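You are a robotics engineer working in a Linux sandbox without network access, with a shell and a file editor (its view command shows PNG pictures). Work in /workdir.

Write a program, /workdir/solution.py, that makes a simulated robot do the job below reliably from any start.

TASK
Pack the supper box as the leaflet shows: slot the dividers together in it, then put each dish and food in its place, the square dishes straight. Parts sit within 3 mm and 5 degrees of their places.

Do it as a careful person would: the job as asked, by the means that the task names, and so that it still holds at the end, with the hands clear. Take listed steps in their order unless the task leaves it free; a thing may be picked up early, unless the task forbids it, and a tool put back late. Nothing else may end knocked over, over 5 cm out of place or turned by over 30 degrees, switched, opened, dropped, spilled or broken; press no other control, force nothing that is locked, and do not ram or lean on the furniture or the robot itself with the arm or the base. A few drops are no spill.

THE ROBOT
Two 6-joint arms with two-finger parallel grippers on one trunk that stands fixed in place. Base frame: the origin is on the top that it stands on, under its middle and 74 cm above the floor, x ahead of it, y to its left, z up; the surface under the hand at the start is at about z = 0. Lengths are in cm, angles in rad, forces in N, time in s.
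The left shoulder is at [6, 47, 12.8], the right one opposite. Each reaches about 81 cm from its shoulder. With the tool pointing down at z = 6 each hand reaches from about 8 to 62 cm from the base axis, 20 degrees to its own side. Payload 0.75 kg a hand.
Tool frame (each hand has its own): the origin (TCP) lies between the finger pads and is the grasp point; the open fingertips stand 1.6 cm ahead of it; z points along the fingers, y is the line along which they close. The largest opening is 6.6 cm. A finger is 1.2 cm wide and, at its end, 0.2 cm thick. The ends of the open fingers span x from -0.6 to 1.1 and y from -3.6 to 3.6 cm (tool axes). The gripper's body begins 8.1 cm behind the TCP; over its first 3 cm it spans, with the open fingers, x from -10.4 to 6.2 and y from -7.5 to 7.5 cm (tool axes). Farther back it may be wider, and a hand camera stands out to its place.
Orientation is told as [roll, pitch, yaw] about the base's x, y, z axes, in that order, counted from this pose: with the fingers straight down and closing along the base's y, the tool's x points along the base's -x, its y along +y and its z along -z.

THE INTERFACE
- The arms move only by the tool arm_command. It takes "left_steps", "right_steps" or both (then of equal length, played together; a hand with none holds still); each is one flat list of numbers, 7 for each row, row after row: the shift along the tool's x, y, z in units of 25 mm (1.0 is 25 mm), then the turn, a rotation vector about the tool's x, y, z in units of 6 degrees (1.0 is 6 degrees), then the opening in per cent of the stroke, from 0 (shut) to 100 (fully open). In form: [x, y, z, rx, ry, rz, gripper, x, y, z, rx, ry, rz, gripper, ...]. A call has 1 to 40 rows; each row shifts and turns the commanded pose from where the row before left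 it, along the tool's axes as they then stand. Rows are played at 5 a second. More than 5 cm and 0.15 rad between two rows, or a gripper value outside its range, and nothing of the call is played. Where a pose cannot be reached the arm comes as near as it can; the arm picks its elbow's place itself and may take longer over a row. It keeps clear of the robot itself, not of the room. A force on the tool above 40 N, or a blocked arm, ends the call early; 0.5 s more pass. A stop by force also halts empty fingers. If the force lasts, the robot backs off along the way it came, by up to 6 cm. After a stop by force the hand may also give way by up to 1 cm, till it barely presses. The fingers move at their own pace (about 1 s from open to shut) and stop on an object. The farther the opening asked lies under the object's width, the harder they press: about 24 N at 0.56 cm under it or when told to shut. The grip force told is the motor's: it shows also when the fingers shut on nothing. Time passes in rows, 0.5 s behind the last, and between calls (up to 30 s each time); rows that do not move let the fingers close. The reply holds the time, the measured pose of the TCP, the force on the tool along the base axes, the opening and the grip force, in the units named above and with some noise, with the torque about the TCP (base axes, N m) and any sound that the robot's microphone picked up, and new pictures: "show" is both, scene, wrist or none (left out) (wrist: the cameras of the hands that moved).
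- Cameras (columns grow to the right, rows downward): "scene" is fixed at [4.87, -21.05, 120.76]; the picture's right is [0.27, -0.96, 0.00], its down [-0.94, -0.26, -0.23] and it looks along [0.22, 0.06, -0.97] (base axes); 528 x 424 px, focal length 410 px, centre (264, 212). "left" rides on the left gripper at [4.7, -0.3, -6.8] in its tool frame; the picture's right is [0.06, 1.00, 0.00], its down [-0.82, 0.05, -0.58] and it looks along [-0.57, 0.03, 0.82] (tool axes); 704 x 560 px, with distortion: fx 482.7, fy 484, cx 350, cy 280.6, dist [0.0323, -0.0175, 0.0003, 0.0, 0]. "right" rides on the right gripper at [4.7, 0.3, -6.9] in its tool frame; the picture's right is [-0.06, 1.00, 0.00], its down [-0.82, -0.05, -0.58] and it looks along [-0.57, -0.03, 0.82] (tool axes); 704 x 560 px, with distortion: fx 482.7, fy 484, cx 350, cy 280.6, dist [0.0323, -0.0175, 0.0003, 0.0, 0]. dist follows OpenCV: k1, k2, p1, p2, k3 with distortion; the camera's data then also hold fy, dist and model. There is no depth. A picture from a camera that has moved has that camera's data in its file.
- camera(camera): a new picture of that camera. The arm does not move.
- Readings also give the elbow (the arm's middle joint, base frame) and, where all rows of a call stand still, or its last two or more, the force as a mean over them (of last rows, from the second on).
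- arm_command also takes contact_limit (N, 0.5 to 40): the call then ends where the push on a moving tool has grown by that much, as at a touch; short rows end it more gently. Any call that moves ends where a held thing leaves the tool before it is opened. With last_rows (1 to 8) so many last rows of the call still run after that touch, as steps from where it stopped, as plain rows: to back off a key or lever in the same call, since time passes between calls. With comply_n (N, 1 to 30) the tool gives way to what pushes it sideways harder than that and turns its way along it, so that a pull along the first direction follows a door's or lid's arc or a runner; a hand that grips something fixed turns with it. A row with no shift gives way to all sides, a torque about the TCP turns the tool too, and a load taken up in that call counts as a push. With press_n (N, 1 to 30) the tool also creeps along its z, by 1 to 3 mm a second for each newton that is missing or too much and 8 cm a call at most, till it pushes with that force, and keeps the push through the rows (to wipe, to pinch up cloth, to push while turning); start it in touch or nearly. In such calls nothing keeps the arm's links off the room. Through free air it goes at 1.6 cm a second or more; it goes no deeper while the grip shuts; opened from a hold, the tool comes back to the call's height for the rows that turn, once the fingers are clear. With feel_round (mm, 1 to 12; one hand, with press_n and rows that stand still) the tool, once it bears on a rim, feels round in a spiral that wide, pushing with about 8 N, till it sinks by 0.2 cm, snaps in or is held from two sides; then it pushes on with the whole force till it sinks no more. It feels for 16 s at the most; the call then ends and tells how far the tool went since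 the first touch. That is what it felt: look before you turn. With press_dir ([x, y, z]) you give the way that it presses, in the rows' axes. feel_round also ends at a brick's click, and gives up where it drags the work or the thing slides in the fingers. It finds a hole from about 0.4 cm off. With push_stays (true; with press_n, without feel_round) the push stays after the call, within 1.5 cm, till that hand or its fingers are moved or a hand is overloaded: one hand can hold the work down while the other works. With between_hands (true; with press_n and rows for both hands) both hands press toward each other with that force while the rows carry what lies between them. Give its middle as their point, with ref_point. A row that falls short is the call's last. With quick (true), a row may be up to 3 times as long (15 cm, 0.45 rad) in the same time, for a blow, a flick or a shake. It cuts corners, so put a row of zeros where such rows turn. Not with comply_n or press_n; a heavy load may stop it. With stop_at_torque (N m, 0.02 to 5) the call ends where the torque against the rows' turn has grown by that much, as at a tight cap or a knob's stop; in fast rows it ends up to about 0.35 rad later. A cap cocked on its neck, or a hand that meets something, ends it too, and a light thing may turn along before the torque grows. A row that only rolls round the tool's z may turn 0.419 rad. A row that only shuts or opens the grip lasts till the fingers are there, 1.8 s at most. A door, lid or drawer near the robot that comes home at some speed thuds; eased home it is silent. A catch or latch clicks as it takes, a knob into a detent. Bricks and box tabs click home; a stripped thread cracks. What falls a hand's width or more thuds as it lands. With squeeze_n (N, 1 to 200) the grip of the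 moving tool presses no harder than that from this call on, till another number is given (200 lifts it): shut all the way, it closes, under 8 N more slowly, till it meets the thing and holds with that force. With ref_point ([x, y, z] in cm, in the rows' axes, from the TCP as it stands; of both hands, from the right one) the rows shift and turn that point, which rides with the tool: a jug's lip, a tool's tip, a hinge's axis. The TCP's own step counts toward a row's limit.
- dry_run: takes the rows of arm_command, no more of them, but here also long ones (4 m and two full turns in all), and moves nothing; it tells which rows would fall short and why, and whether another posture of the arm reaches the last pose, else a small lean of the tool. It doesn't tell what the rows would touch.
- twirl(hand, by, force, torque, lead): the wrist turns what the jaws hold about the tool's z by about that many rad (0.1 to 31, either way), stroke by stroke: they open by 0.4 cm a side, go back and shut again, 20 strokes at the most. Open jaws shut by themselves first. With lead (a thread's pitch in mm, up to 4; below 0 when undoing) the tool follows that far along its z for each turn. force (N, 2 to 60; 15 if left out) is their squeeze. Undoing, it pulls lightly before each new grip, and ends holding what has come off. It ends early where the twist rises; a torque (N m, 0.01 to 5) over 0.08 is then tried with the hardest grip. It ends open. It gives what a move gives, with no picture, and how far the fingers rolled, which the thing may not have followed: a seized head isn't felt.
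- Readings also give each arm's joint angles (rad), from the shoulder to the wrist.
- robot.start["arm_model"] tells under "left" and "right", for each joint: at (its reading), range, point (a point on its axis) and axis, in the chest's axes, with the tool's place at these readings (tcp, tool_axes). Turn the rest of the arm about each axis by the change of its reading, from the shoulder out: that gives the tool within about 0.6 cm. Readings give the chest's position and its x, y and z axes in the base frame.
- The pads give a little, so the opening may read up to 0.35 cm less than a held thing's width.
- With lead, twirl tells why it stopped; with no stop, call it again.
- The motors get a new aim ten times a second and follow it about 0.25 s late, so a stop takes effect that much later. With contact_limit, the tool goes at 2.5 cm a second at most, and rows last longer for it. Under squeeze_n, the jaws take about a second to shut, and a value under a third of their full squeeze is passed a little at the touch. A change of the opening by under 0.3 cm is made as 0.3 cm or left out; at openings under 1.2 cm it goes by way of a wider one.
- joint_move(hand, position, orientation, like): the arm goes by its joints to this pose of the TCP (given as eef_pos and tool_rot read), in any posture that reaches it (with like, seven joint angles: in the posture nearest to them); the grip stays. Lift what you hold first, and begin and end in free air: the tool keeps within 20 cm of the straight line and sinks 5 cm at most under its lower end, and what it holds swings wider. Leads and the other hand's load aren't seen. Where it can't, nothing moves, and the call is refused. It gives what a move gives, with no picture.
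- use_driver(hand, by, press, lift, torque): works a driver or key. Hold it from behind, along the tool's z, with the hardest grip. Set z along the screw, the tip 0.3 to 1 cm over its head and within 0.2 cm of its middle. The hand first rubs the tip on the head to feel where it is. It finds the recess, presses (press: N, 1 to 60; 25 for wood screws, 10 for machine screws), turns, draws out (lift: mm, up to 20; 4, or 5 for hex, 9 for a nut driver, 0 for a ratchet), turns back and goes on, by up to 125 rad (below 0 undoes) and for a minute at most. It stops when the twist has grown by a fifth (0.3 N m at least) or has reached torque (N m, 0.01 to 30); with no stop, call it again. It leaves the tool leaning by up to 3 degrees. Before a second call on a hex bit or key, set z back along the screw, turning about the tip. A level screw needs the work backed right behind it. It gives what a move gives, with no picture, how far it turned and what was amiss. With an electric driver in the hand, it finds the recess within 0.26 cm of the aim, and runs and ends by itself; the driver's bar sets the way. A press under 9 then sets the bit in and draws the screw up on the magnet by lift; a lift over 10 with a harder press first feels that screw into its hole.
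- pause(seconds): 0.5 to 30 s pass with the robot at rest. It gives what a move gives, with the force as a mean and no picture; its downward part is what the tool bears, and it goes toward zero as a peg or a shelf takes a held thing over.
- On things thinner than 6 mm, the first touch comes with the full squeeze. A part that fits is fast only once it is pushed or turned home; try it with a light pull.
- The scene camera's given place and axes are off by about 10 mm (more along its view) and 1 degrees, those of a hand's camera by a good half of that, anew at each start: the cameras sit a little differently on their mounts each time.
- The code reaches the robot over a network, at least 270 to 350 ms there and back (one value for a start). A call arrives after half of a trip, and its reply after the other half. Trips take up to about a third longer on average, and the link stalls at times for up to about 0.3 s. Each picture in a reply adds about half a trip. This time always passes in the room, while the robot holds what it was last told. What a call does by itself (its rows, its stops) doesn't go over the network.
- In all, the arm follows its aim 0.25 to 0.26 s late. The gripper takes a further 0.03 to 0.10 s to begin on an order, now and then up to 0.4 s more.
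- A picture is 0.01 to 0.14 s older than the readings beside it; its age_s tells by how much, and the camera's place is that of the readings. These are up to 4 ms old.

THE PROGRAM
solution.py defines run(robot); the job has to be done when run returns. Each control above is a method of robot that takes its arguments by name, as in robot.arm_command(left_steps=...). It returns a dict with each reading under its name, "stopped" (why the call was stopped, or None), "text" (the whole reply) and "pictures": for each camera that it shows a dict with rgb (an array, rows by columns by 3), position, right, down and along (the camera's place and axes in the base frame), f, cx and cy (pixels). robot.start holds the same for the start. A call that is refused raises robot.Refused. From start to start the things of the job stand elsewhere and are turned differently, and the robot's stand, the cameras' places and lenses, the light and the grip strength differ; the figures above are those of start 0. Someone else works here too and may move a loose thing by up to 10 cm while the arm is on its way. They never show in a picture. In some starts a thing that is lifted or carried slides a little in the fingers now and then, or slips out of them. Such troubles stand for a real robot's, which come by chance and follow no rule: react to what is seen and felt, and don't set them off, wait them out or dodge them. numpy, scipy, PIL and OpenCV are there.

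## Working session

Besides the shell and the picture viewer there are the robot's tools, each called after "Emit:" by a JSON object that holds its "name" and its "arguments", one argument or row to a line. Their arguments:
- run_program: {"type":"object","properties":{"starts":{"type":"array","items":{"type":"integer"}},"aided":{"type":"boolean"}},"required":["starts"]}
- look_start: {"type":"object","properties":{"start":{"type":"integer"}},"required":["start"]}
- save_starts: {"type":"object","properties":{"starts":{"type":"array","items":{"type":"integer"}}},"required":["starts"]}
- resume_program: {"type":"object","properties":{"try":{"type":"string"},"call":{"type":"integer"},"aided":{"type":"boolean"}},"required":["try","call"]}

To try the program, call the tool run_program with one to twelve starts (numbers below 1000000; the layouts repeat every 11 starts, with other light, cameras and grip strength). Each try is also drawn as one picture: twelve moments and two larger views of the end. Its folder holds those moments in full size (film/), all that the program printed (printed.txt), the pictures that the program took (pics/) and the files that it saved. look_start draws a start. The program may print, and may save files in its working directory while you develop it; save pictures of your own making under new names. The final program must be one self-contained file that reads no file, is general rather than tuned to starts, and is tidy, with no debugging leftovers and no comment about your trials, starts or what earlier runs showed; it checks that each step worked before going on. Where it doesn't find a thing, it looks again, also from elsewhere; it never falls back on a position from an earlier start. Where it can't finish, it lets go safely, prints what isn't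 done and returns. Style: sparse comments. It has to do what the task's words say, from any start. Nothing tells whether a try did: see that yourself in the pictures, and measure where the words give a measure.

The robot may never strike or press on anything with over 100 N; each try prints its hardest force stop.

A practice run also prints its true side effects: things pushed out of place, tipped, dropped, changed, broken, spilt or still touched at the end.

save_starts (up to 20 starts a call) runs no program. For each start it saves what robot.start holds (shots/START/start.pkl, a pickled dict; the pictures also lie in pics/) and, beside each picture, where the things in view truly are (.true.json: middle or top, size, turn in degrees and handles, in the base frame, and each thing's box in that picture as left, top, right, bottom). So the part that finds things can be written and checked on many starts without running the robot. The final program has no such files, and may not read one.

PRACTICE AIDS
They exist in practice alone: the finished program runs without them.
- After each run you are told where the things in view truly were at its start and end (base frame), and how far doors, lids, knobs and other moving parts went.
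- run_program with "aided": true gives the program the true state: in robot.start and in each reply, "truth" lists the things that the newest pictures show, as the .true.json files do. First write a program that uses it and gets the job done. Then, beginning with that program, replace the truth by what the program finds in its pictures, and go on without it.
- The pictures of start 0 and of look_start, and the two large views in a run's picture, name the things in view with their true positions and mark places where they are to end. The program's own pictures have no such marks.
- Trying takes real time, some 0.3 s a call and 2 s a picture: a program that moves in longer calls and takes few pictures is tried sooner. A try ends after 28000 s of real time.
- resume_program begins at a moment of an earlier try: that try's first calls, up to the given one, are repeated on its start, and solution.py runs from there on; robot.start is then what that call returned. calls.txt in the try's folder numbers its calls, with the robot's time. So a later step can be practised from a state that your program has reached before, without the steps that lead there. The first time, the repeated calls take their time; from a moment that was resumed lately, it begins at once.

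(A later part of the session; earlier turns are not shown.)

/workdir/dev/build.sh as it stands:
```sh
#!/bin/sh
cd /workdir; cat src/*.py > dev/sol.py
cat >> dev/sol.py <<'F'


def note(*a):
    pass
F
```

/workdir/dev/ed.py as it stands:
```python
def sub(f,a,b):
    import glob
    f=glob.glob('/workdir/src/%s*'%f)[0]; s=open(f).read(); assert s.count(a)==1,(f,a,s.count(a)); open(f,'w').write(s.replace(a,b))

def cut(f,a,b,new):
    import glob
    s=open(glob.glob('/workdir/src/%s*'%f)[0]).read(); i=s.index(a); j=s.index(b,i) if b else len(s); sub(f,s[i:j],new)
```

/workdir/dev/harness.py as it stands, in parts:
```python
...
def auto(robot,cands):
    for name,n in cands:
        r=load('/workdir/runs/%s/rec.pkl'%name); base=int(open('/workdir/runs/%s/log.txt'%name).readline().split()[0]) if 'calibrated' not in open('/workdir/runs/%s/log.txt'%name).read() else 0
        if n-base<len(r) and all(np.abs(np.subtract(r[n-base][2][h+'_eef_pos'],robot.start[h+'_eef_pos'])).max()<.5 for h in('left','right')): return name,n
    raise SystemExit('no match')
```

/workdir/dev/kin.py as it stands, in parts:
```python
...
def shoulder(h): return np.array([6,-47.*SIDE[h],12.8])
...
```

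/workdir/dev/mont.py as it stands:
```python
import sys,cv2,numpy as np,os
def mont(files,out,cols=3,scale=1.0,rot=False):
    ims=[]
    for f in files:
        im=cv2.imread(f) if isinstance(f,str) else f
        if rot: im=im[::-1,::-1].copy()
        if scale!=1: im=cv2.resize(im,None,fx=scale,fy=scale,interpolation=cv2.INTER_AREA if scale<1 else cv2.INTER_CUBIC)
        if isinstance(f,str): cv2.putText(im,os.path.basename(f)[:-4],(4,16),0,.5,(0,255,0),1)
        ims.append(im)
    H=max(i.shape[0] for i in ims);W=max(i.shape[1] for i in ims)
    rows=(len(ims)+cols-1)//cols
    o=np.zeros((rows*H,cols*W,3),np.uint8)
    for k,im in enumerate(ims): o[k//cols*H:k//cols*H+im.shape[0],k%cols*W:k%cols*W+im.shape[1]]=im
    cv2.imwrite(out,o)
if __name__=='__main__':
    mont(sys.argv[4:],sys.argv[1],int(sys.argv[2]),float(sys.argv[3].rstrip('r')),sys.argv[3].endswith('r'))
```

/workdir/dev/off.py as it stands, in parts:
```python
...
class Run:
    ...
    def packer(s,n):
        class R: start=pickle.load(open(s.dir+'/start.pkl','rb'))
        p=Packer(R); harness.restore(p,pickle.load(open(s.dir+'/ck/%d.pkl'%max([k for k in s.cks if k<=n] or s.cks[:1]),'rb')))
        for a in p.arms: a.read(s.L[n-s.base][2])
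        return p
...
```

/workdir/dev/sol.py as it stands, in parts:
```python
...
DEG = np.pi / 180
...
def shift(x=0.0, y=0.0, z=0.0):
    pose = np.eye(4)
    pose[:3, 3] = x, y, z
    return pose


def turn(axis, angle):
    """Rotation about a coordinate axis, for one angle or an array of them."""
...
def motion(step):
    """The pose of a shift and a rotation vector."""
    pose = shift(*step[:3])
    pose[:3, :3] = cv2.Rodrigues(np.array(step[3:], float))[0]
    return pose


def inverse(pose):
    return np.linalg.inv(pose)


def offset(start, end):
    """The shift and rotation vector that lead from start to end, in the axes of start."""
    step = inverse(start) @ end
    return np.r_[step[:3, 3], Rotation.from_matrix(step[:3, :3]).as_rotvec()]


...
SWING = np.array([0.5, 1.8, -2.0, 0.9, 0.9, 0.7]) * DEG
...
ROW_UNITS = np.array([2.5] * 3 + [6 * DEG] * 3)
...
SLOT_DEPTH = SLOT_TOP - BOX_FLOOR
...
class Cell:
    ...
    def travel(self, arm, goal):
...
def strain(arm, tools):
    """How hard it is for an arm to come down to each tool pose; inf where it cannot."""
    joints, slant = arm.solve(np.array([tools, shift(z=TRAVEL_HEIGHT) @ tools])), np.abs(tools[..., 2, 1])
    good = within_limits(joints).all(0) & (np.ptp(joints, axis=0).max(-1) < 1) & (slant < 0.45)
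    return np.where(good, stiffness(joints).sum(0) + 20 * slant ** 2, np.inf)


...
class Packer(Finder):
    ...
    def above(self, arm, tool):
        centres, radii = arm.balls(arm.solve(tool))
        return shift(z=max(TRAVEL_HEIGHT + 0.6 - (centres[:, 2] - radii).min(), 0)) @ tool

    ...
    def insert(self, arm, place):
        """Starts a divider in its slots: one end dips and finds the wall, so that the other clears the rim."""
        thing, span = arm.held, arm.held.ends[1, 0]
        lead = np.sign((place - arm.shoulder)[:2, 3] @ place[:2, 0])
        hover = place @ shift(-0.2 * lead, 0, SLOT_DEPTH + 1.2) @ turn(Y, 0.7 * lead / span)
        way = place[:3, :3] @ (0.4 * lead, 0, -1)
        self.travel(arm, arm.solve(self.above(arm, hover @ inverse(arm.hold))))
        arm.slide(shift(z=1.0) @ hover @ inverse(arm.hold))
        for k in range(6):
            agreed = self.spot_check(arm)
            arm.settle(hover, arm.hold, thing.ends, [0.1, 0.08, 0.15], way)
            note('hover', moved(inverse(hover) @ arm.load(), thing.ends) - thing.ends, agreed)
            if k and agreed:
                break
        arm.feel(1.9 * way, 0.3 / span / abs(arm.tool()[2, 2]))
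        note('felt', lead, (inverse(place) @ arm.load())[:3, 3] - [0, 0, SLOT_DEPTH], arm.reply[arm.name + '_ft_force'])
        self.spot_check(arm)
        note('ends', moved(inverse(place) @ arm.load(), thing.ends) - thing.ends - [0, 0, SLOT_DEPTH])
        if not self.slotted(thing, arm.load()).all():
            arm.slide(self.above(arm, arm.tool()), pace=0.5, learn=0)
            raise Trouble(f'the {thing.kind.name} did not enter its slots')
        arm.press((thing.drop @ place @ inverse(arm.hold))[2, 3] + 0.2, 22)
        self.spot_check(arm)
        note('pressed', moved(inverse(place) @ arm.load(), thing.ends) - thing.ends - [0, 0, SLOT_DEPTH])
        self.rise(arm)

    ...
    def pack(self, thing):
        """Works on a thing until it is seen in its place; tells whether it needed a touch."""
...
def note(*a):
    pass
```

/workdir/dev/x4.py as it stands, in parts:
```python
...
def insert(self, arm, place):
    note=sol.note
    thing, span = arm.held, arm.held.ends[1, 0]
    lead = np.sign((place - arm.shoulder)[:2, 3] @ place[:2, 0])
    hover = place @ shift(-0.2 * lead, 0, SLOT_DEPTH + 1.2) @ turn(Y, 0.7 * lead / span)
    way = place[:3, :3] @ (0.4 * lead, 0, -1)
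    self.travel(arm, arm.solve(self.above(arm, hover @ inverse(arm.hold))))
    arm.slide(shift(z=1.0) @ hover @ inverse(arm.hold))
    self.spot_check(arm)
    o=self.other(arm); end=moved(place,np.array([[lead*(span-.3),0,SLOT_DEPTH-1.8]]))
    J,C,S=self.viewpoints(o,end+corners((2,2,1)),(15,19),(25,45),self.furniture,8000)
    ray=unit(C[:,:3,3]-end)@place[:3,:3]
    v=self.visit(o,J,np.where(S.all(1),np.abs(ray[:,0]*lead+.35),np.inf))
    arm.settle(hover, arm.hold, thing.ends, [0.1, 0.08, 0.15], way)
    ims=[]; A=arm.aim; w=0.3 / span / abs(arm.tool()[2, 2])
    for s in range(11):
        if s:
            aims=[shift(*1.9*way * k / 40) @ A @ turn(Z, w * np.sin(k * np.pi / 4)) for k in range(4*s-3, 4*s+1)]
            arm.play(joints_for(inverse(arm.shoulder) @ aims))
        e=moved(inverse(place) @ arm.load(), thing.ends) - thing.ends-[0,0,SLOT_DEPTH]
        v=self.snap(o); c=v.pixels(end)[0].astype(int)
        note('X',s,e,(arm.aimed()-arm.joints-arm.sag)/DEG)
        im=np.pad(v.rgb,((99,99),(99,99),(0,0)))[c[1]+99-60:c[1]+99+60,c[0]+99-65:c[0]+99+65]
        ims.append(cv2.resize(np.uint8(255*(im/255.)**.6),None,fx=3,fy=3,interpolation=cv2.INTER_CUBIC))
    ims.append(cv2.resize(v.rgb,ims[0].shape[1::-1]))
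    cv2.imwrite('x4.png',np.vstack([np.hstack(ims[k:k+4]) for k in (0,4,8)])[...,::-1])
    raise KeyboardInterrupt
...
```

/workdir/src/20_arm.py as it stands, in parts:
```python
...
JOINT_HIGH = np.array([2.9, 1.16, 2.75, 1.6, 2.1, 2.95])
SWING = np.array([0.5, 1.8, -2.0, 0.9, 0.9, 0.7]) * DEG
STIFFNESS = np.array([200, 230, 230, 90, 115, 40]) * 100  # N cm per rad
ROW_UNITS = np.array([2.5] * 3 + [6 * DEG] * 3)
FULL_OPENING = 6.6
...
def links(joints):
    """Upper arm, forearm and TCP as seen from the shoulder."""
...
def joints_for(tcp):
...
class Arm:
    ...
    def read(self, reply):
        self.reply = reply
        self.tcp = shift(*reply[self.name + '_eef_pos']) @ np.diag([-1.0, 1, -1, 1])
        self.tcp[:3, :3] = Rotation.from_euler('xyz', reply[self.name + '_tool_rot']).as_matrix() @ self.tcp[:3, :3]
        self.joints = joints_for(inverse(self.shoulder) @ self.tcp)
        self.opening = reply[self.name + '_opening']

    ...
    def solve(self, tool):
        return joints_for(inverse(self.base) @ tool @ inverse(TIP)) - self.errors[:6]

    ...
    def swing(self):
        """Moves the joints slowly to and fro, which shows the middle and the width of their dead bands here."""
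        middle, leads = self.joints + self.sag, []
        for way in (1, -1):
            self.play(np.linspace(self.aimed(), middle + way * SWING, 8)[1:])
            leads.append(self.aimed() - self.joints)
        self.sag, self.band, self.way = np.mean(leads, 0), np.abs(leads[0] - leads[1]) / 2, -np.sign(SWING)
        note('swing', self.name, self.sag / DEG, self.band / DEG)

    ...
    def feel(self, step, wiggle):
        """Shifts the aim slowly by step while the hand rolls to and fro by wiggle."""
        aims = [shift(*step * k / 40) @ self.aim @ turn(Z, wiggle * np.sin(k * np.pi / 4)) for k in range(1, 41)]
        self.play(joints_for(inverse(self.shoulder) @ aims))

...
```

```bash
cd /workdir; cat > w/t19.py <<'E'
exec(open('/workdir/dev/off.py').read())
S=np.array([-1,1,1,-1,1,-1])
for name in ('032_start44','033_start44'):
  R=Run(name); p=R.packer(107); a=p.arms[0]; aim=a.aim; H={}
  for n in range(108,R.base+len(R.L)):
    nm,kw,r=R.L[n-R.base][:3]; st=kw.get('left_steps')
    for row in np.reshape(st or [],(-1,7)): aim=aim@motion(row[:6]*ROW_UNITS)
    a.read(r); H[n]=joints_for(inverse(a.shoulder)@aim),a.joints,np.array(r['left_joint angles'])[[0,1,3,4,5,6]]*S,a.tcp
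  for l in open(R.dir+'/log.txt'):
    if ' swing left' in l:
        n=int(l.split()[0]); f=lambda k:((H[n-1][0]-H[n-1][k])-(H[n][0]-H[n][k]))/2/DEG*np.sign(SWING)
        print(n,'pose',f(1),'joints',f(2),'mid',((H[n-1][0]-H[n-1][2])+(H[n][0]-H[n][2]))/2/DEG)
for n in range(124,146): print(n,(H[n][2]-H[124][2])/DEG,(H[n][1]-H[n][2])/DEG,offset(H[n][3],a.shoulder@links(H[n][2])[2])/[1,1,1,DEG,DEG,DEG])
E
python3 w/t19.py
```

```text
110 pose [ 0.03  1.    0.52  0.4   0.22 -0.02] joints [-0.02  1.    0.54  0.41  0.24  0.01] mid [ 0.04 -1.82  1.08 -1.18 -0.76  0.16]
145 pose [0.07 0.65 0.57 0.27 0.17 0.04] joints [0.1  0.65 0.54 0.21 0.13 0.1 ] mid [ 0.41 -0.69 -0.96 -1.12  0.2   0.52]
173 pose [0.16 0.82 0.71 0.2  0.17 0.23] joints [0.21 0.8  0.65 0.16 0.21 0.27] mid [ 0.27 -0.5  -0.68 -0.93  0.24 -0.04]
190 pose [0.14 0.97 0.38 0.13 0.14 0.14] joints [0.16 1.   0.51 0.04 0.21 0.21] mid [-0.24 -1.58 -0.03 -0.53  0.04 -0.57]
221 pose [0.1  0.61 0.36 0.33 0.09 0.  ] joints [0.1  0.63 0.34 0.36 0.1  0.04] mid [ 0.25 -1.01 -0.56 -1.05  0.02  0.6 ]
250 pose [ 0.06  0.54  0.42  0.34  0.19 -0.06] joints [ 0.1   0.54  0.51  0.24  0.27 -0.04] mid [ 0.67 -0.85 -0.51 -1.23 -0.12  0.71]
262 pose [ 0.15  1.01  0.34  0.07 -0.04  0.23] joints [ 0.1   1.05  0.4   0.13 -0.05  0.13] mid [ 0.01 -1.92  0.78 -1.05 -0.49 -0.18]
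289 pose [ 0.09  0.63  0.53  0.23 -0.01  0.16] joints [0.07 0.65 0.57 0.36 0.01 0.04] mid [ 0.39 -0.78 -1.01 -1.15  0.35  0.74]
316 pose [0.07 0.5  0.51 0.19 0.16 0.26] joints [0.04 0.51 0.51 0.21 0.21 0.21] mid [ 0.92 -0.16 -1.06 -1.4   0.9   0.47]
327 pose [ 0.04  1.    0.33  0.31  0.08 -0.12] joints [ 0.04  1.    0.31  0.3   0.04 -0.04] mid [ 0.14 -1.91  0.74 -1.02 -0.42 -0.02]
110 pose [0.12 1.08 0.61 0.23 0.33 0.09] joints [0.1  1.06 0.57 0.21 0.3  0.1 ] mid [ 0.01 -1.91  1.31 -1.27 -0.97  0.4 ]
124 [0. 0. 0. 0. 0. 0.] [ 0.03  0.01  0.04 -0.12 -0.05  0.09] [-0.02 -0.01 -0.02 -0.07  0.    0.01]
125 [0.   0.11 0.   0.   0.   0.  ] [ 0.01 -0.09  0.05 -0.06 -0.12 -0.  ] [ 0.09  0.    0.07 -0.02  0.18  0.05]
126 [ 0.    0.63 -0.57  0.23  0.17  0.  ] [-0.05 -0.12  0.21  0.13 -0.24 -0.14] [0.03 0.02 0.03 0.08 0.14 0.03]
127 [ 0.    0.69 -0.69  0.23  0.17  0.  ] [-0.01 -0.08  0.16 -0.06 -0.15  0.01] [ 0.01  0.02  0.01 -0.03  0.08  0.03]
128 [ 0.    1.32 -1.49  0.11  0.4  -0.11] [-0.03  0.01 -0.08  0.03  0.05 -0.02] [ 0.03  0.03  0.02 -0.    0.01 -0.02]
129 [ 0.    1.32 -1.49  0.    0.4   0.  ] [-0.04 -0.03  0.04  0.12 -0.13 -0.13] [0.05 0.01 0.01 0.08 0.12 0.02]
130 [ 0.    1.49 -1.78  0.11  0.4   0.11] [-0.02 -0.08  0.13 -0.03 -0.18  0.02] [ 0.04  0.02  0.02 -0.02  0.13 -0.01]
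131 [ 0.    1.49 -1.78  0.    0.4   0.11] [ 0.   -0.01  0.01 -0.01 -0.06 -0.04] [ 0.02 -0.    0.    0.    0.06  0.05]
132 [ 0.    1.6  -1.78  0.    0.   -0.29] [-0.04 -0.03  0.07 -0.06 -0.15 -0.03] [ 0.03  0.06 -0.   -0.06  0.12  0.05]
133 [ 0.    1.6  -1.78  0.   -0.11 -0.17] [-0.05  0.05 -0.05 -0.01 -0.05 -0.1 ] [ 0.02  0.05 -0.02 -0.03  0.06  0.07]
134 [ 0.06  2.01 -2.01 -0.06  0.    0.11] [ 0.02  0.   -0.02 -0.1  -0.03  0.04] [ 0.02  0.01  0.01 -0.06  0.06  0.04]
135 [ 0.06  2.01 -2.01 -0.06  0.    0.  ] [ 0.03  0.01 -0.01 -0.17 -0.04  0.12] [ 0.02  0.01 -0.   -0.1   0.06  0.02]
136 [ 0.    2.01 -1.89 -0.17 -0.23 -0.11] [-0.03 -0.07  0.14  0.11 -0.12 -0.05] [ 0.01  0.01  0.01  0.07  0.05 -0.05]
137 [ 0.    2.01 -1.89 -0.17 -0.23  0.  ] [-0.01 -0.03  0.07  0.02 -0.09 -0.09] [ 0.01  0.01 -0.    0.01  0.05  0.07]
138 [ 0.    2.18 -2.01  0.11 -0.4   0.29] [-0.   -0.12  0.42 -0.06 -0.26 -0.  ] [-0.1   0.02 -0.05 -0.04 -0.03  0.06]
139 [ 0.    2.18 -2.01  0.11 -0.4   0.29] [-0.   -0.12  0.42 -0.06 -0.26 -0.  ] [-0.1   0.02 -0.05 -0.04 -0.03  0.06]
140 [ 0.    2.92 -3.09  0.    0.06 -0.4 ] [ 0.04 -0.09  0.05  0.07 -0.02 -0.03] [ 0.05 -0.07  0.07  0.08  0.06  0.02]
141 [ 0.    2.92 -3.21  0.    0.06 -0.29] [ 0.02 -0.06  0.1   0.14  0.   -0.13] [-0.03 -0.06  0.02  0.11 -0.06  0.05]
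142 [ 0.    2.98 -3.21  0.   -0.34  0.63] [ 0.04  0.03  0.03 -0.13 -0.07  0.08] [-0.02 -0.02 -0.04 -0.06  0.02  0.04]
143 [ 0.    2.98 -3.21  0.   -0.34  0.63] [ 0.02  0.16 -0.27  0.02  0.21 -0.13] [-0.02 -0.03 -0.04  0.01 -0.1   0.13]
144 [ 0.    3.38 -3.21  0.   -0.8  -0.29] [ 0.    0.08 -0.1   0.1   0.07 -0.19] [-0.02 -0.03 -0.03  0.06 -0.05  0.12]
145 [ 0.    3.38 -3.09  0.   -0.8  -0.11] [ 0.03  0.03 -0.03 -0.11 -0.06  0.03] [ 0.01 -0.01 -0.02 -0.05  0.06  0.07]
```

```bash
cd /workdir; cat > solution.py <<'E'
import numpy as np
def run(robot):
    f=open('log.txt','w')
    def go(row,n=1): return robot.arm_command(left_steps=(list(row)+[100])*n)
    for name,pre,row in (('ry',[0,0,0,0,.5,0],[0,0,0,0,.01,0]),('rz',[0,0,0,0,0,.5],[0,0,0,0,0,.01]),('y',[0,.4,0,0,0,0],[0,.008,0,0,0,0]),('x',[.4,0,0,0,0,0],[.008,0,0,0,0,0])):
        r=go(pre,2); out=[]
        for k in range(30):
            r=go(row); out.append(r['left_eef_pos']+r['left_tool_rot']+r['left_joint angles'])
        out=np.array(out); out-=out[0]
        print(name,file=f)
        for j,s in enumerate([100]*3+[1000]*10): print(j,' '.join('%d'%round(v*s) for v in out[:,j]),file=f)
E
```

```text
(no output)
```

Emit:
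{"name": "run_program", "arguments": {
  "starts": [0],
  "aided": true
}}

```text
start 0: the program ran to its end; ended at 130 s after 124 calls; force stops 0; side effects: none; picture: runs/034_start0/film.png
truly, at the start (base frame, cm): lacquer supper box middle [37.7, -15.2, 2.2], turned -67.0 degrees; long divider middle [43.3, 18.2, 2.4], turned -99.0 degrees; short divider middle [34.5, 19.6, 2.4], turned -99.0 degrees; short divider middle [38.9, 18.9, 2.4], turned -99.0 degrees; little blue bowl middle [11.2, 3.5, 1.3], turned -157.0 degrees; square white dish middle [3.3, 16.6, 0.9], turned 41.0 degrees; square green dish middle [17.5, 17.6, 0.9], turned -172.0 degrees; simmered radish round middle [49.9, -35.9, 1.6], turned -104.0 degrees; grilled salmon piece middle [47.9, -42.1, 1.2], turned 10.0 degrees; rolled omelette slice middle [29.3, -63.6, 1.2], turned 1.0 degrees; moulded rice cake middle [20.5, -58.0, 1.9], turned 84.0 degrees; lidded soy pot middle [35.1, -45.0, 3.7], turned 158.0 degrees; pink bean sweet middle [42.5, -61.2, 1.6], turned -164.0 degrees; pickled plums jar middle [68.9, 44.0, 4.3], turned -78.0 degrees; divider rack middle [38.9, 18.9, 0.8], turned -99.0 degrees; rice seasoning jar middle [67.7, 35.0, 4.8], turned -96.0 degrees
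truly, at the end (base frame, cm): lacquer supper box middle [37.7, -15.2, 2.2], turned -67.0 degrees; long divider middle [43.3, 18.2, 2.4], turned -99.0 degrees; short divider middle [34.5, 19.6, 2.4], turned -99.0 degrees; short divider middle [38.9, 18.9, 2.4], turned -99.0 degrees; little blue bowl middle [11.2, 3.5, 1.3], turned -157.0 degrees; square white dish middle [3.3, 16.6, 0.9], turned 41.0 degrees; square green dish middle [17.5, 17.6, 0.9], turned -172.0 degrees; simmered radish round middle [49.9, -35.9, 1.6], turned -104.0 degrees; grilled salmon piece middle [47.9, -42.1, 1.2], turned 10.0 degrees; rolled omelette slice middle [29.3, -63.6, 1.2], turned 1.0 degrees; moulded rice cake middle [20.5, -58.0, 1.9], turned 84.0 degrees; lidded soy pot middle [35.1, -45.0, 3.7], turned 158.0 degrees; pink bean sweet middle [42.5, -61.2, 1.6], turned -164.0 degrees; pickled plums jar middle [68.9, 44.0, 4.3], turned -78.0 degrees; divider rack middle [38.9, 18.9, 0.8], turned -99.0 degrees; food board middle [32.4, -46.0, 0.6], turned -90.0 degrees
```

```bash
cd /workdir; cat runs/034*/log.txt
```

```text
ry
0 0 0 1 2 3 -2 -1 0 1 2 -7 -4 -3 0 -1 0 0 -6 -4 -3 -1 0 1 3 -1 3 4 4 5 6
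1 0 -3 -3 -3 -3 -3 -3 -3 -4 -4 -2 -2 -3 -4 -3 -3 -4 -5 -5 -5 -4 -2 -2 -2 -2 -2 -2 -3 -3 -3
2 0 2 3 3 4 -1 0 1 1 2 -2 -3 -2 -4 -2 -1 -1 -9 -8 -6 -5 -4 -3 -2 -6 -3 -1 -1 0 1
3 0 0 0 0 0 0 0 0 0 -1 -1 -1 -1 1 1 1 1 1 1 1 1 1 1 1 1 2 2 2 2 2
4 0 0 0 0 0 7 7 7 7 5 14 14 14 14 14 14 14 22 22 22 20 20 20 20 27 28 28 28 26 26
5 0 0 0 0 0 0 0 0 0 0 0 0 0 0 0 0 0 -2 -2 -2 -2 -2 -2 -2 0 -2 -2 -2 -2 -2
6 0 0 0 0 0 0 0 0 0 0 0 0 0 0 0 0 0 0 0 0 0 0 0 0 0 0 0 0 0 0
7 0 0 0 0 0 4 4 4 4 4 5 7 7 7 7 9 9 12 12 14 14 14 14 14 18 19 19 19 19 19
8 0 0 0 0 0 0 0 0 0 0 0 0 0 0 0 0 0 0 0 0 0 0 0 0 0 0 0 0 0 0
9 0 -1 -1 -1 -1 -3 -3 -5 -5 -5 -5 -7 -7 -8 -8 -8 -8 -10 -10 -12 -12 -14 -14 -15 -17 -19 -21 -21 -22 -22
10 0 0 1 1 1 1 1 1 0 0 0 0 0 0 0 0 0 0 0 0 0 0 0 0 0 0 0 0 0 0
11 0 0 0 0 2 7 7 7 7 7 13 13 13 13 14 14 14 20 20 20 21 21 21 21 28 28 28 28 28 28
12 0 0 0 0 0 0 0 0 0 0 0 0 0 0 0 0 0 0 0 0 0 0 0 0 0 0 0 0 0 0
rz
0 0 0 1 2 3 8 9 0 1 2 3 4 4 5 6 6 15 15 15 15 15 15 16 16 7 8 8 8 7 8
1 0 0 0 0 0 -1 -1 -4 -4 -4 -4 -4 -4 -5 -2 -2 -3 -3 -3 -3 -3 -3 -2 -2 -1 -1 -1 0 0 -1
2 0 -1 0 1 2 4 5 2 2 3 3 3 3 4 4 4 3 2 1 1 1 1 1 1 4 5 5 5 5 6
3 0 0 0 0 0 0 0 -1 -2 -2 -2 -2 -2 -2 -2 -2 -3 -3 -3 -3 -3 -3 -3 -3 -4 -4 -4 -4 -4 -5
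4 0 1 1 1 1 1 1 7 7 7 7 5 5 5 3 3 -1 -1 -1 -1 -1 -1 -1 -1 5 5 5 5 5 5
5 0 0 0 0 0 0 0 -4 -9 -9 -9 -9 -9 -9 -12 -12 -21 -21 -21 -21 -21 -21 -21 -21 -26 -26 -26 -26 -26 -32
6 0 0 0 0 0 0 0 0 0 0 0 0 0 0 0 0 0 0 0 0 0 0 0 0 0 0 0 0 0 0
7 0 2 2 2 2 2 2 4 4 4 4 4 4 4 4 4 4 4 4 4 4 4 4 4 6 6 6 6 6 6
8 0 0 0 0 0 0 0 0 0 0 0 0 0 0 0 0 0 0 0 0 0 0 0 0 0 0 0 0 0 0
9 0 0 -2 -2 -2 -4 -4 -4 -4 -6 -6 -6 -6 -6 -6 -6 -6 -6 -6 -6 -6 -6 -6 -6 -6 -6 -6 -6 -7 -7
10 0 0 0 0 0 0 0 0 0 0 0 0 0 0 0 0 0 0 0 0 0 0 0 0 0 0 0 0 0 0
11 0 2 2 2 2 2 2 7 7 7 7 7 7 7 5 5 2 2 2 2 2 0 0 0 5 5 5 5 7 7
12 0 0 0 0 0 0 0 -2 -7 -7 -7 -7 -7 -7 -11 -11 -19 -19 -19 -19 -19 -19 -19 -19 -25 -25 -25 -25 -25 -32
y
0 0 5 6 9 13 15 16 17 18 18 19 20 19 19 20 20 21 21 21 21 22 23 24 25 25 25 26 29 29 30
1 0 1 3 5 18 19 19 20 20 21 21 22 27 28 28 28 29 29 38 50 50 51 51 52 52 53 53 60 60 61
2 0 2 3 3 6 7 8 9 9 12 12 12 12 12 12 12 11 11 11 13 13 14 15 16 15 15 15 15 15 15
3 0 0 0 0 0 1 1 1 1 1 1 1 1 1 1 1 1 1 1 1 1 1 1 1 1 1 2 1 1 1
4 0 -2 -2 -4 -4 -6 -6 -6 -6 -6 -6 -7 -7 -7 -7 -7 -7 -7 -7 -7 -7 -7 -7 -7 -7 -7 -7 -7 -7 -7
5 0 -2 0 0 0 0 0 0 0 0 0 0 0 0 0 0 0 0 0 0 0 0 0 0 0 0 0 0 0 0
6 0 -2 -2 -2 -5 -5 -5 -5 -5 -5 -5 -7 -9 -9 -9 -9 -9 -9 -10 -14 -14 -14 -14 -14 -14 -14 -14 -17 -17 -17
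7 0 0 0 2 2 2 2 2 2 2 2 2 2 2 2 3 3 3 3 3 3 3 3 3 3 3 3 3 5 5
8 0 0 0 0 0 0 0 0 0 0 0 0 0 0 0 0 0 0 0 0 0 0 0 0 0 0 0 0 0 0
9 0 0 -2 -2 -4 -5 -5 -5 -5 -7 -7 -7 -7 -7 -7 -7 -7 -7 -7 -7 -9 -9 -9 -11 -11 -11 -11 -11 -11 -11
10 0 0 0 0 0 0 0 0 0 0 0 0 -2 -2 -2 -2 -2 -2 -2 -2 -2 -2 -2 -2 -2 -2 -2 -2 -2 -2
11 0 0 0 0 0 0 0 0 0 0 0 0 0 0 0 0 0 -2 -2 -2 -2 -2 -2 0 -2 -2 -2 -2 -2 -2
12 0 -1 -1 -1 -5 -5 -5 -5 -5 -5 -5 -5 -7 -7 -7 -7 -7 -7 -10 -12 -12 -12 -12 -12 -12 -12 -12 -15 -15 -15
x
0 0 -1 -2 -4 -5 -7 -9 -11 -13 -14 -16 -17 -19 -20 -21 -22 -23 -24 -25 -27 -29 -30 -31 -32 -33 -36 -37 -38 -47 -49
1 0 1 1 -1 -1 -1 -1 1 1 2 4 5 5 5 5 6 6 7 7 10 9 9 9 9 9 10 10 10 9 9
2 0 0 0 -3 -3 -5 -5 -3 -1 -1 2 1 1 1 1 1 1 0 0 2 3 2 2 2 2 2 2 2 4 4
3 0 0 0 0 0 0 0 0 0 0 0 0 0 0 0 0 0 0 0 0 0 0 0 0 0 0 0 0 2 2
4 0 0 0 0 0 0 0 0 -2 -2 -2 -2 -2 -2 -2 -2 -2 -2 -2 -2 -2 -2 -2 -2 -2 -2 -2 -2 -4 -4
5 0 0 0 0 0 0 0 0 0 0 -2 -2 -2 0 0 0 0 0 0 -2 -2 -2 -2 -2 0 0 0 0 0 0
6 0 0 0 0 0 0 0 0 0 0 -1 -1 -1 -1 -1 -1 -1 -1 -1 -3 -3 -3 -3 -3 -3 -3 -3 -3 -3 -3
7 0 0 -1 -1 -1 -3 -3 -3 -5 -5 -7 -7 -7 -8 -8 -8 -8 -10 -10 -10 -10 -12 -12 -12 -12 -14 -14 -14 -17 -17
8 0 0 0 0 0 0 0 0 0 0 0 0 0 0 0 0 0 0 0 0 0 0 0 0 0 0 0 0 0 0
9 0 0 1 3 3 5 5 7 7 7 7 8 8 8 8 10 10 10 12 12 12 12 14 14 14 15 15 15 19 19
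10 0 0 0 0 0 0 0 0 0 0 0 0 0 0 0 0 -1 -1 -1 -1 -1 -1 -1 -1 -1 -1 -1 -1 -1 -1
11 0 0 0 0 0 -1 -1 -1 -1 -1 -1 -1 -1 -1 -1 -1 -1 -1 -1 -1 -3 -3 -3 -3 -3 -3 -3 -3 -3 -3
12 0 0 0 0 0 0 0 -1 -1 -1 -3 -3 -3 -3 -3 -3 -3 -3 -3 -3 -3 -3 -3 -3 -3 -3 -3 -3 -3 -3
```

```bash
cd /workdir; cat > w/e21.py <<'E'
import sys; sys.path.insert(0,'/workdir/dev')
from ed import *
sub('20','''SWING = np.array([0.5, 1.8, -2.0, 0.9, 0.9, 0.7]) * DEG
''','''SWING = np.array([0.5, 1.8, -2.0, 0.9, 0.9, 0.7]) * DEG
WIDEST_BAND = np.array([0.07, 1.5, 0.45, 0.1, 0.1, 0.05]) * DEG
''')
sub('20','''        self.sag, self.band, self.way = np.mean(leads, 0), np.abs(leads[0] - leads[1]) / 2, -np.sign(SWING)
''','''        self.sag, self.way = np.mean(leads, 0), -np.sign(SWING)
        self.band = np.minimum(np.abs(leads[0] - leads[1]) / 2, WIDEST_BAND)
''')
sub('20','''        aims = [shift(*step * k / 40) @ self.aim @ turn(Z, wiggle * np.sin(k * np.pi / 4)) for k in range(1, 41)]''',
'''        aims = [shift(*step * k / 64) @ self.aim @ turn(Z, wiggle * np.sin(k * np.pi / 4)) for k in range(1, 65)]''')
cut('80','        lead = np.sign((place','        self.travel(arm, arm.solve(self.above(arm, hover','''        hovers = np.array([place @ shift(end[0] - 0.35 * lead, 0, end[2] + SLOT_DEPTH + 0.5) @ turn(Y, 1.5 / end[0]) @ shift(*-end)
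                           for lead, end in zip((-1, 1), thing.ends)])
        which = np.argmin(strain(arm, hovers @ inverse(arm.hold)) + self.random.uniform(0, 0.5, 2))
        hover, way = hovers[which], place[:3, :3] @ (0.15 * (-1, 1)[which], 0, -1)
''')
sub('80','[0.1, 0.08, 0.15], way)','[0.1, 0.12, 0.2], way)')
sub('80','arm.feel(1.9 * way','arm.feel(2.8 * way')
sub('80',"note('felt', lead,","note('felt', which,")
E
python3 w/e21.py; sh dev/build.sh; cat > solution.py <<'E'
import sys; sys.path.insert(0,'/workdir/dev'); import harness
def body(p):
    for t in p.things[:3]: p.pack(t)
def run(robot): harness.go(robot,resume=harness.auto(robot,[('029_start44',107),('029_start45',107),('029_start47',109),('029_start51',108),('029_start50',105)]),body=body,troubles=2)
E
```

```text
(no output)
```

Emit:
{"name": "resume_program", "arguments": {
  "try": "029_start44",
  "call": 107,
  "aided": true
}}

```text
start 44: the program ran to its end; ended at 504 s after 89 calls; force stops 0; side effects: none; picture: runs/035_start44/film.png
truly, at the start (base frame, cm): lacquer supper box middle [37.7, -15.2, 2.2], turned -67.0 degrees; long divider middle [43.4, 18.2, 2.4], turned -99.0 degrees; short divider middle [34.5, 19.6, 2.4], turned -99.0 degrees; short divider middle [38.9, 18.9, 2.4], turned -99.0 degrees; little blue bowl middle [11.2, 3.5, 1.3], turned -157.0 degrees; square white dish middle [3.3, 16.6, 0.9], turned 41.0 degrees; square green dish middle [17.5, 17.6, 0.9], turned -172.0 degrees; simmered radish round middle [49.9, -35.9, 1.6], turned -104.0 degrees; grilled salmon piece middle [47.9, -42.1, 1.2], turned 10.0 degrees; rolled omelette slice middle [29.3, -63.6, 1.2], turned 0.0 degrees; moulded rice cake middle [20.5, -58.0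, 1.9], turned 84.0 degrees; lidded soy pot middle [35.1, -45.0, 3.7], turned 158.0 degrees; pink bean sweet middle [42.5, -61.2, 1.6], turned -164.0 degrees; food board middle [32.4, -46.0, 0.6], turned -90.0 degrees; pickled plums jar middle [68.9, 44.0, 4.3], turned -78.0 degrees; rice seasoning jar middle [67.7, 35.0, 4.8], turned -96.0 degrees
truly, at the end (base frame, cm): lacquer supper box middle [37.1, -14.1, 2.2], turned -67.0 degrees; long divider middle [37.1, -14.1, 2.4], turned -67.0 degrees; short divider middle [34.5, 19.6, 2.4], turned -98.0 degrees; short divider middle [37.2, 19.5, 1.9], turned -99.0 degrees; little blue bowl middle [11.2, 3.5, 1.3], turned -157.0 degrees; square white dish middle [3.3, 16.6, 0.9], turned 41.0 degrees; square green dish middle [17.5, 17.6, 0.9], turned -172.0 degrees; simmered radish round middle [49.9, -35.9, 1.6], turned -104.0 degrees; grilled salmon piece middle [47.9, -42.1, 1.2], turned 10.0 degrees; moulded rice cake middle [20.5, -58.0, 1.9], turned 84.0 degrees; lidded soy pot middle [35.1, -45.0, 3.7], turned 158.0 degrees; pink bean sweet middle [42.5, -61.2, 1.6], turned -164.0 degrees; divider rack middle [38.9, 18.9, 0.8], turned -98.0 degrees; food board middle [32.4, -46.0, 0.6], turned -90.0 degrees; rice seasoning jar middle [67.7, 35.0, 4.8], turned -96.0 degrees; pickled plums jar middle [68.9, 44.0, 4.3], turned -78.0 degrees
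Packing the long divider: the box was not where it had been.
Packing the short divider: the left arm was stopped (stopped in row 11 (left hand): the held thing left the tool; the commanded pose is now the measured one).
Packing the short divider: the short divider is out of reach.
```

```bash
cd /workdir; grep -v " step \| anchor \| press " runs/035_start44/log.txt | cut -c1-170
```

```text
107 t300 r0 deliver long divider left 1.05 4.90
110 t309 r8 swing left [-0.03 -1.48 0.31 -1.04 -0.4 0.23] [0.06 1.04 0.45 0.1 0.1 0.05]
116 t321 r22 watch long divider 0.95 True <37.71 -15.25 8.85 y-66.9 t5.9> [0.02 0.01 0. ] [-0.1 0.21 -0.13] TRUE d[-0.07 -0.11 -0.05] y-0.0 t6
117 t324 r24 settle left 0 [0.1 0.15 0.25]
118 t326 r25 settle left 1 [0.06 0.05 0.18]
118 t326 r25 hover [[0.06 0.02 0.01] [0.06 0.05 0.18]] True
123 t335 r36 watch long divider 0.99 True <37.66 -15.16 8.18 y-67.0 t7.0> [-0.02 0.02 0.03] [-0.06 -0.08 0.04] TRUE d[-0.06 -0.06 -0.08] y0.1 t7
124 t338 r38 settle left 0 [0.03 0.08 0.24]
125 t340 r40 settle left 1 [0.05 0.11 0.02]
125 t340 r40 hover [[-0.05 -0.11 0.02] [-0.05 -0.01 -0.02]] True
127 t354 r55 felt 0 [-0.41 0.01 -0.53] 2.20 -4.60 4.10
132 t365 r69 watch long divider 0.85 False <37.59 -15.07 5.48 y-66.8 t0.6> [ 0.53 0. -0.03] [ 0.08 8.07 -0.23] TRUE d[-0.04 0.01 -0.08] y-0.1 t1
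132 t365 r69 ends [[-0.07 0. -0.4 ] [-0.07 0.03 -0.64]]
146 t395 r108 find_box 0.95 [1.2 0.07 0. 0. 0. 0. ]
146 t395 r108 PRINT Packing the long divider: the box was not where it had been.
154 t416 r125 examine long divider 0.87 <37.07 -13.96 4.39 y113.2 t1.7> TRUE d[-0.07 0.06 0.11] y0.1 t2
154 t416 r125 miss long divider [ 0.07 -0.06 1.99] [-0.18 -1.69 -0.1 ] 0
154 t416 r125 seat 3.20 2.18
154 t416 r125 over 0.04 right 0.00
157 t424 r131 swing right [-0.06 -1.36 1.01 0.71 -0.8 -0.27] [0.07 0.77 0.29 0.1 0.1 0.02]
159 t428 r134 settle right 0 [0.01 0.14 0.12]
177 t456 r169 examine long divider 0.73 <37.18 -14.07 2.29 y113.2 t0.3> TRUE d[0.06 0.11 0.11] y0.0 t0
177 t456 r169 miss long divider [-0.06 -0.11 -0.11] [-0.23 -0.12 -0.05] 1
182 t472 r184 examine short divider 0.97 <38.47 18.91 2.34 y-98.6 t0.6> TRUE d[-0.06 0.09 0.06] y-0.1 t0
182 t472 r184 miss short divider [-14.35 -34.31 -0.06] [ 0.52 0.34 58.1 ] 0
182 t472 r184 choose short divider 5.97 11.62 left 40.00 [-5.55 0. -0.04] 0.60 1.43
185 t480 r190 swing left [-0.28 -0.25 -0.32 -0.47 0.07 -0.43] [0.07 0.62 0.45 0.1 0.1 0.05]
187 t484 r194 take short divider 0.96 1.00 <38.51 19.02 2.41 y-98.3 t0.6> [-0.12 0.03 0.07 0. -0. 0. ] TRUE d[ 0.06 0.06 -0.01] y-0.4 t0
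188 t486 r196 settle left 0 [0.11 0.14 0.07]
190 t490 r199 gripped 0.52 0.60 [-0.01 0.11 0.01 -0. -0. -0. ]
191 t493 r204 PRINT Packing the short divider: the left arm was stopped (stopped in row 11 (left hand): the held thing left the tool; the commanded pose is now the measur
196 t504 r215 examine short divider 0.51 <37.09 19.35 1.87 y81.6 t92.0> TRUE d[0.17 0.16 0.03] y-0.3 t90
196 t504 r215 miss short divider [13.27 35.26 -0.53] [83.72 45.8 45.57] 0
196 t504 r215 choose short divider inf inf left 0.00 [ 0. 0. -0.2] 0.60 1.00
196 t504 r215 PRINT Packing the short divider: the short divider is out of reach.
196 t504 r215 ABORT 
```

```bash
cd /workdir; grep -l "left the tool" runs/*/log.txt | while read f; do echo "$f picks $(grep -c ' gripped ' $f)"; grep -n " gripped \|left the tool" $f | awk '/gripped/{n++} /left the tool/{print "   after grip " n ": " substr($0,1,110)}'; done; echo; for f in runs/02[259]*/log.txt; do echo -n "$(basename $(dirname $f)):$(grep -c ' gripped ' $f) "; done
```

```text
runs/025_start35/log.txt picks 5
   after grip 3: 121:225 t570 r697 PRINT Packing the short divider: the left arm was stopped (stopped in row 11 (left hand): th
runs/029_start49/log.txt picks 9
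   after grip 8: 516:683 t1504 r1231 PRINT Packing the blue bowl: the right arm was stopped (stopped in row 4 (right hand): the
runs/035_start44/log.txt picks 1
   after grip 1: 65:191 t493 r204 PRINT Packing the short divider: the left arm was stopped (stopped in row 11 (left hand): the

022_start22:2 022_start23:4 022_start24:2 022_start25:3 022_start26:24 022_start27:1 022_start28:4 022_start29:4 022_start30:2 022_start31:2 022_start32:6 025_start33:3 025_start34:3 025_start35:5 025_start36:3 025_start37:3 025_start38:3 025_start39:4 025_start40:1 025_start41:3 025_start42:3 025_start43:4 029_start44:1 029_start45:1 029_start46:3 029_start47:1 029_start48:1 029_start49:9 029_start50:1 029_start51:1 029_start52:15 029_start53:1 029_start54:3 
```

View /workdir/runs/035_start44/ov/196_examine.jpg

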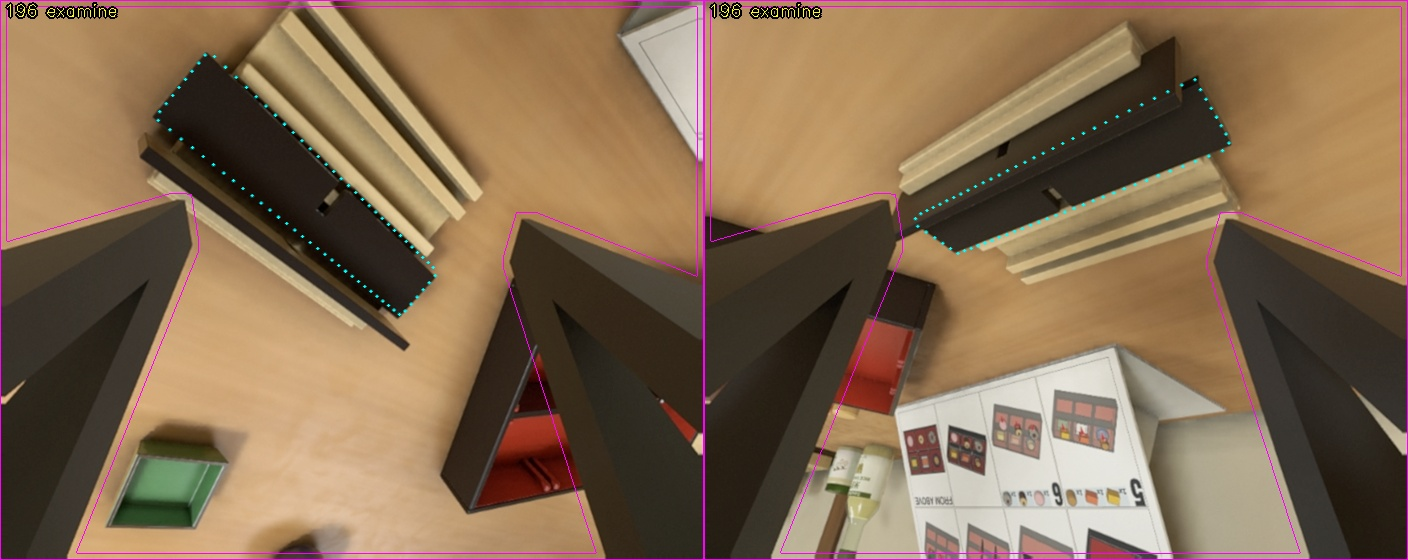

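```bash
cd /workdir; grep " press \| anchor " runs/035_start44/log.txt | cut -c1-170 | sed -n 5,40p; grep -v " step \| anchor \| press \| settle " runs/025_start35/log.txt | cut -c1-170 | awk '$1>=215' | head -20
```

```text
132 t365 r69 anchor 0.97 216 [0.39 0.04 0.02] [-0.06 -0.06 0.21]
132 t365 r69 anchor 0.90 110 [ 0.54 0.04 -0.02] [0.12 0.06 0.11]
133 t367 r71 press 6 [-0.05 0.06 -0.23] 5.30 -10.60 4.80
134 t368 r73 press 10 [-0.05 0.07 -0.25] 3.50 -6.70 4.70
135 t370 r74 press 14 [-0.06 0.1 -0.35] 4.40 -7.90 8.10
136 t371 r76 press 14 [-0.2 0.3 -0.89] 5.00 -8.80 10.90
142 t386 r96 anchor 0.96 212 [1.03 0.08 0.02] [-0.04 -0.07 0.27]
154 t416 r125 anchor 0.95 207 [ 0.01 -0.02 0.01] [0.04 0.07 0.02]
154 t416 r125 anchor 0.93 209 [-0.06 0.02 0.04] [ 0.08 0.13 -0.06]
158 t425 r132 anchor 0.97 123 [-0. -0.1 -0.06] [ 0.09 0.04 -0. ]
161 t431 r137 press 10 [ 0.02 0. -0.02] 0.90 0.30 7.60
162 t432 r138 press 10 [-0.06 -0.01 -0.32] -1.90 -1.30 7.70
163 t433 r140 press 10 [-0.06 -0.02 -0.48] 0.50 0.50 9.90
164 t435 r142 press 14 [-0.1 -0.01 -0.6 ] 0.30 0.70 9.30
165 t436 r144 press 14 [-0.19 -0.01 -1.18] 0.20 1.60 9.50
166 t438 r146 press 14 [-0.21 -0.02 -1.5 ] 0.50 2.00 12.00
167 t439 r149 press 14 [-0.18 -0.03 -1.81] 0.90 1.70 12.60
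168 t441 r151 press 14 [-0.15 -0.08 -2.16] 0.40 0.40 14.40
169 t442 r153 press 18 [-0.09 -0.05 -2.16] -1.00 -0.30 19.40
170 t444 r155 press 22 [-0.08 -0.04 -2.15] -0.70 0.30 22.50
171 t445 r157 press 26 [-0.08 -0.04 -2.16] -0.70 0.50 28.10
177 t456 r168 anchor 0.97 234 [ 0.02 -0.01 0.04] [ 0.1 -0.11 0.11]
177 t456 r168 anchor 0.99 219 [-0.03 -0.01 0.05] [-0.08 0.09 0.03]
218 t554 r683 examine short divider 1.00 <38.94 18.35 2.51 y71.8 t0.2> TRUE d[-0.02 -0.26 -0.11] y-0.8 t0
218 t554 r683 miss short divider [ 33.2 -15.24 0.11] [ 0.19 -0.13 -15.22] 0
218 t554 r683 choose short divider 6.13 11.38 left 30.00 [-0.35 0. -0.11] 0.60 1.00
221 t562 r689 take short divider 1.00 1.00 <38.91 18.33 2.52 y71.7 t0.2> [-0.03 0.03 0.01 -0. 0. -0. ] TRUE d[ 0.01 -0.29 -0.12] y-0.8 t0
224 t568 r693 gripped 0.54 0.60 [-0.01 0.03 0.1 0.01 -0. 0. ]
225 t570 r697 PRINT Packing the short divider: the left arm was stopped (stopped in row 11 (left hand): the held thing left the tool; the commanded pose is now the measur
230 t580 r706 examine short divider 0.83 <38.78 18.10 1.96 y71.3 t0.1> TRUE d[ 0.02 -0.21 0.44] y-0.4 t0
230 t580 r706 miss short divider [ 32.95 -15.08 -0.44] [ 0.02 0.05 -15.64] 0
230 t580 r706 choose short divider 8.39 14.56 left 30.00 [-0.35 0. -0.11] 0.60 1.00
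233 t587 r712 take short divider 0.10 1.00 <38.77 18.10 1.96 y71.3 t0.1> [-0. 0.01 -0. -0. -0. -0. ] TRUE d[ 0.02 -0.22 0.44] y-0.3 t0
233 t587 r712 PRINT Packing the short divider: the short divider was not where it had been.
238 t599 r721 examine short divider 0.98 <38.67 18.14 2.29 y71.3 t0.1> TRUE d[ 0.01 -0.33 0.11] y-0.3 t0
238 t599 r721 miss short divider [ 32.98 -14.98 -0.11] [ 0.11 -0.08 -15.66] 0
238 t599 r721 choose short divider 13.33 inf left 40.00 [ 5.55 0. -0.04] 0.60 1.00
241 t608 r728 take short divider 1.00 1.00 <38.75 18.21 2.30 y71.4 t0.1> [ 0.09 -0.05 0. 0. 0. 0. ] TRUE d[-0.08 -0.28 0.1 ] y-0.4 t0
244 t614 r732 gripped 0.51 0.60 [ 0.08 -0.03 0.07 -0. 0.01 0.01]
245 t617 r736 deliver short divider left 0.37 1.64
245 t617 r736 meeting 1.39 2.62 [28.18 -8.23 16.18] 6.25
251 t638 r762 watch short divider 0.92 <28.19 -8.31 15.74 y140.9 t7.4> [-0.17 -0.05 -0.07] [-0.04 -0.57 0.49] TRUE d[-0.08 -0.02 0.36] y-0.9 t7
254 t644 r770 take short divider 0.96 1.00 <28.11 -8.41 15.72 y140.9 t5.0> [ 0.01 0.13 -0.01 0.06 -0. 0. ] TRUE d[-0.23 -0.13 0.38] y-1.0 t7
```

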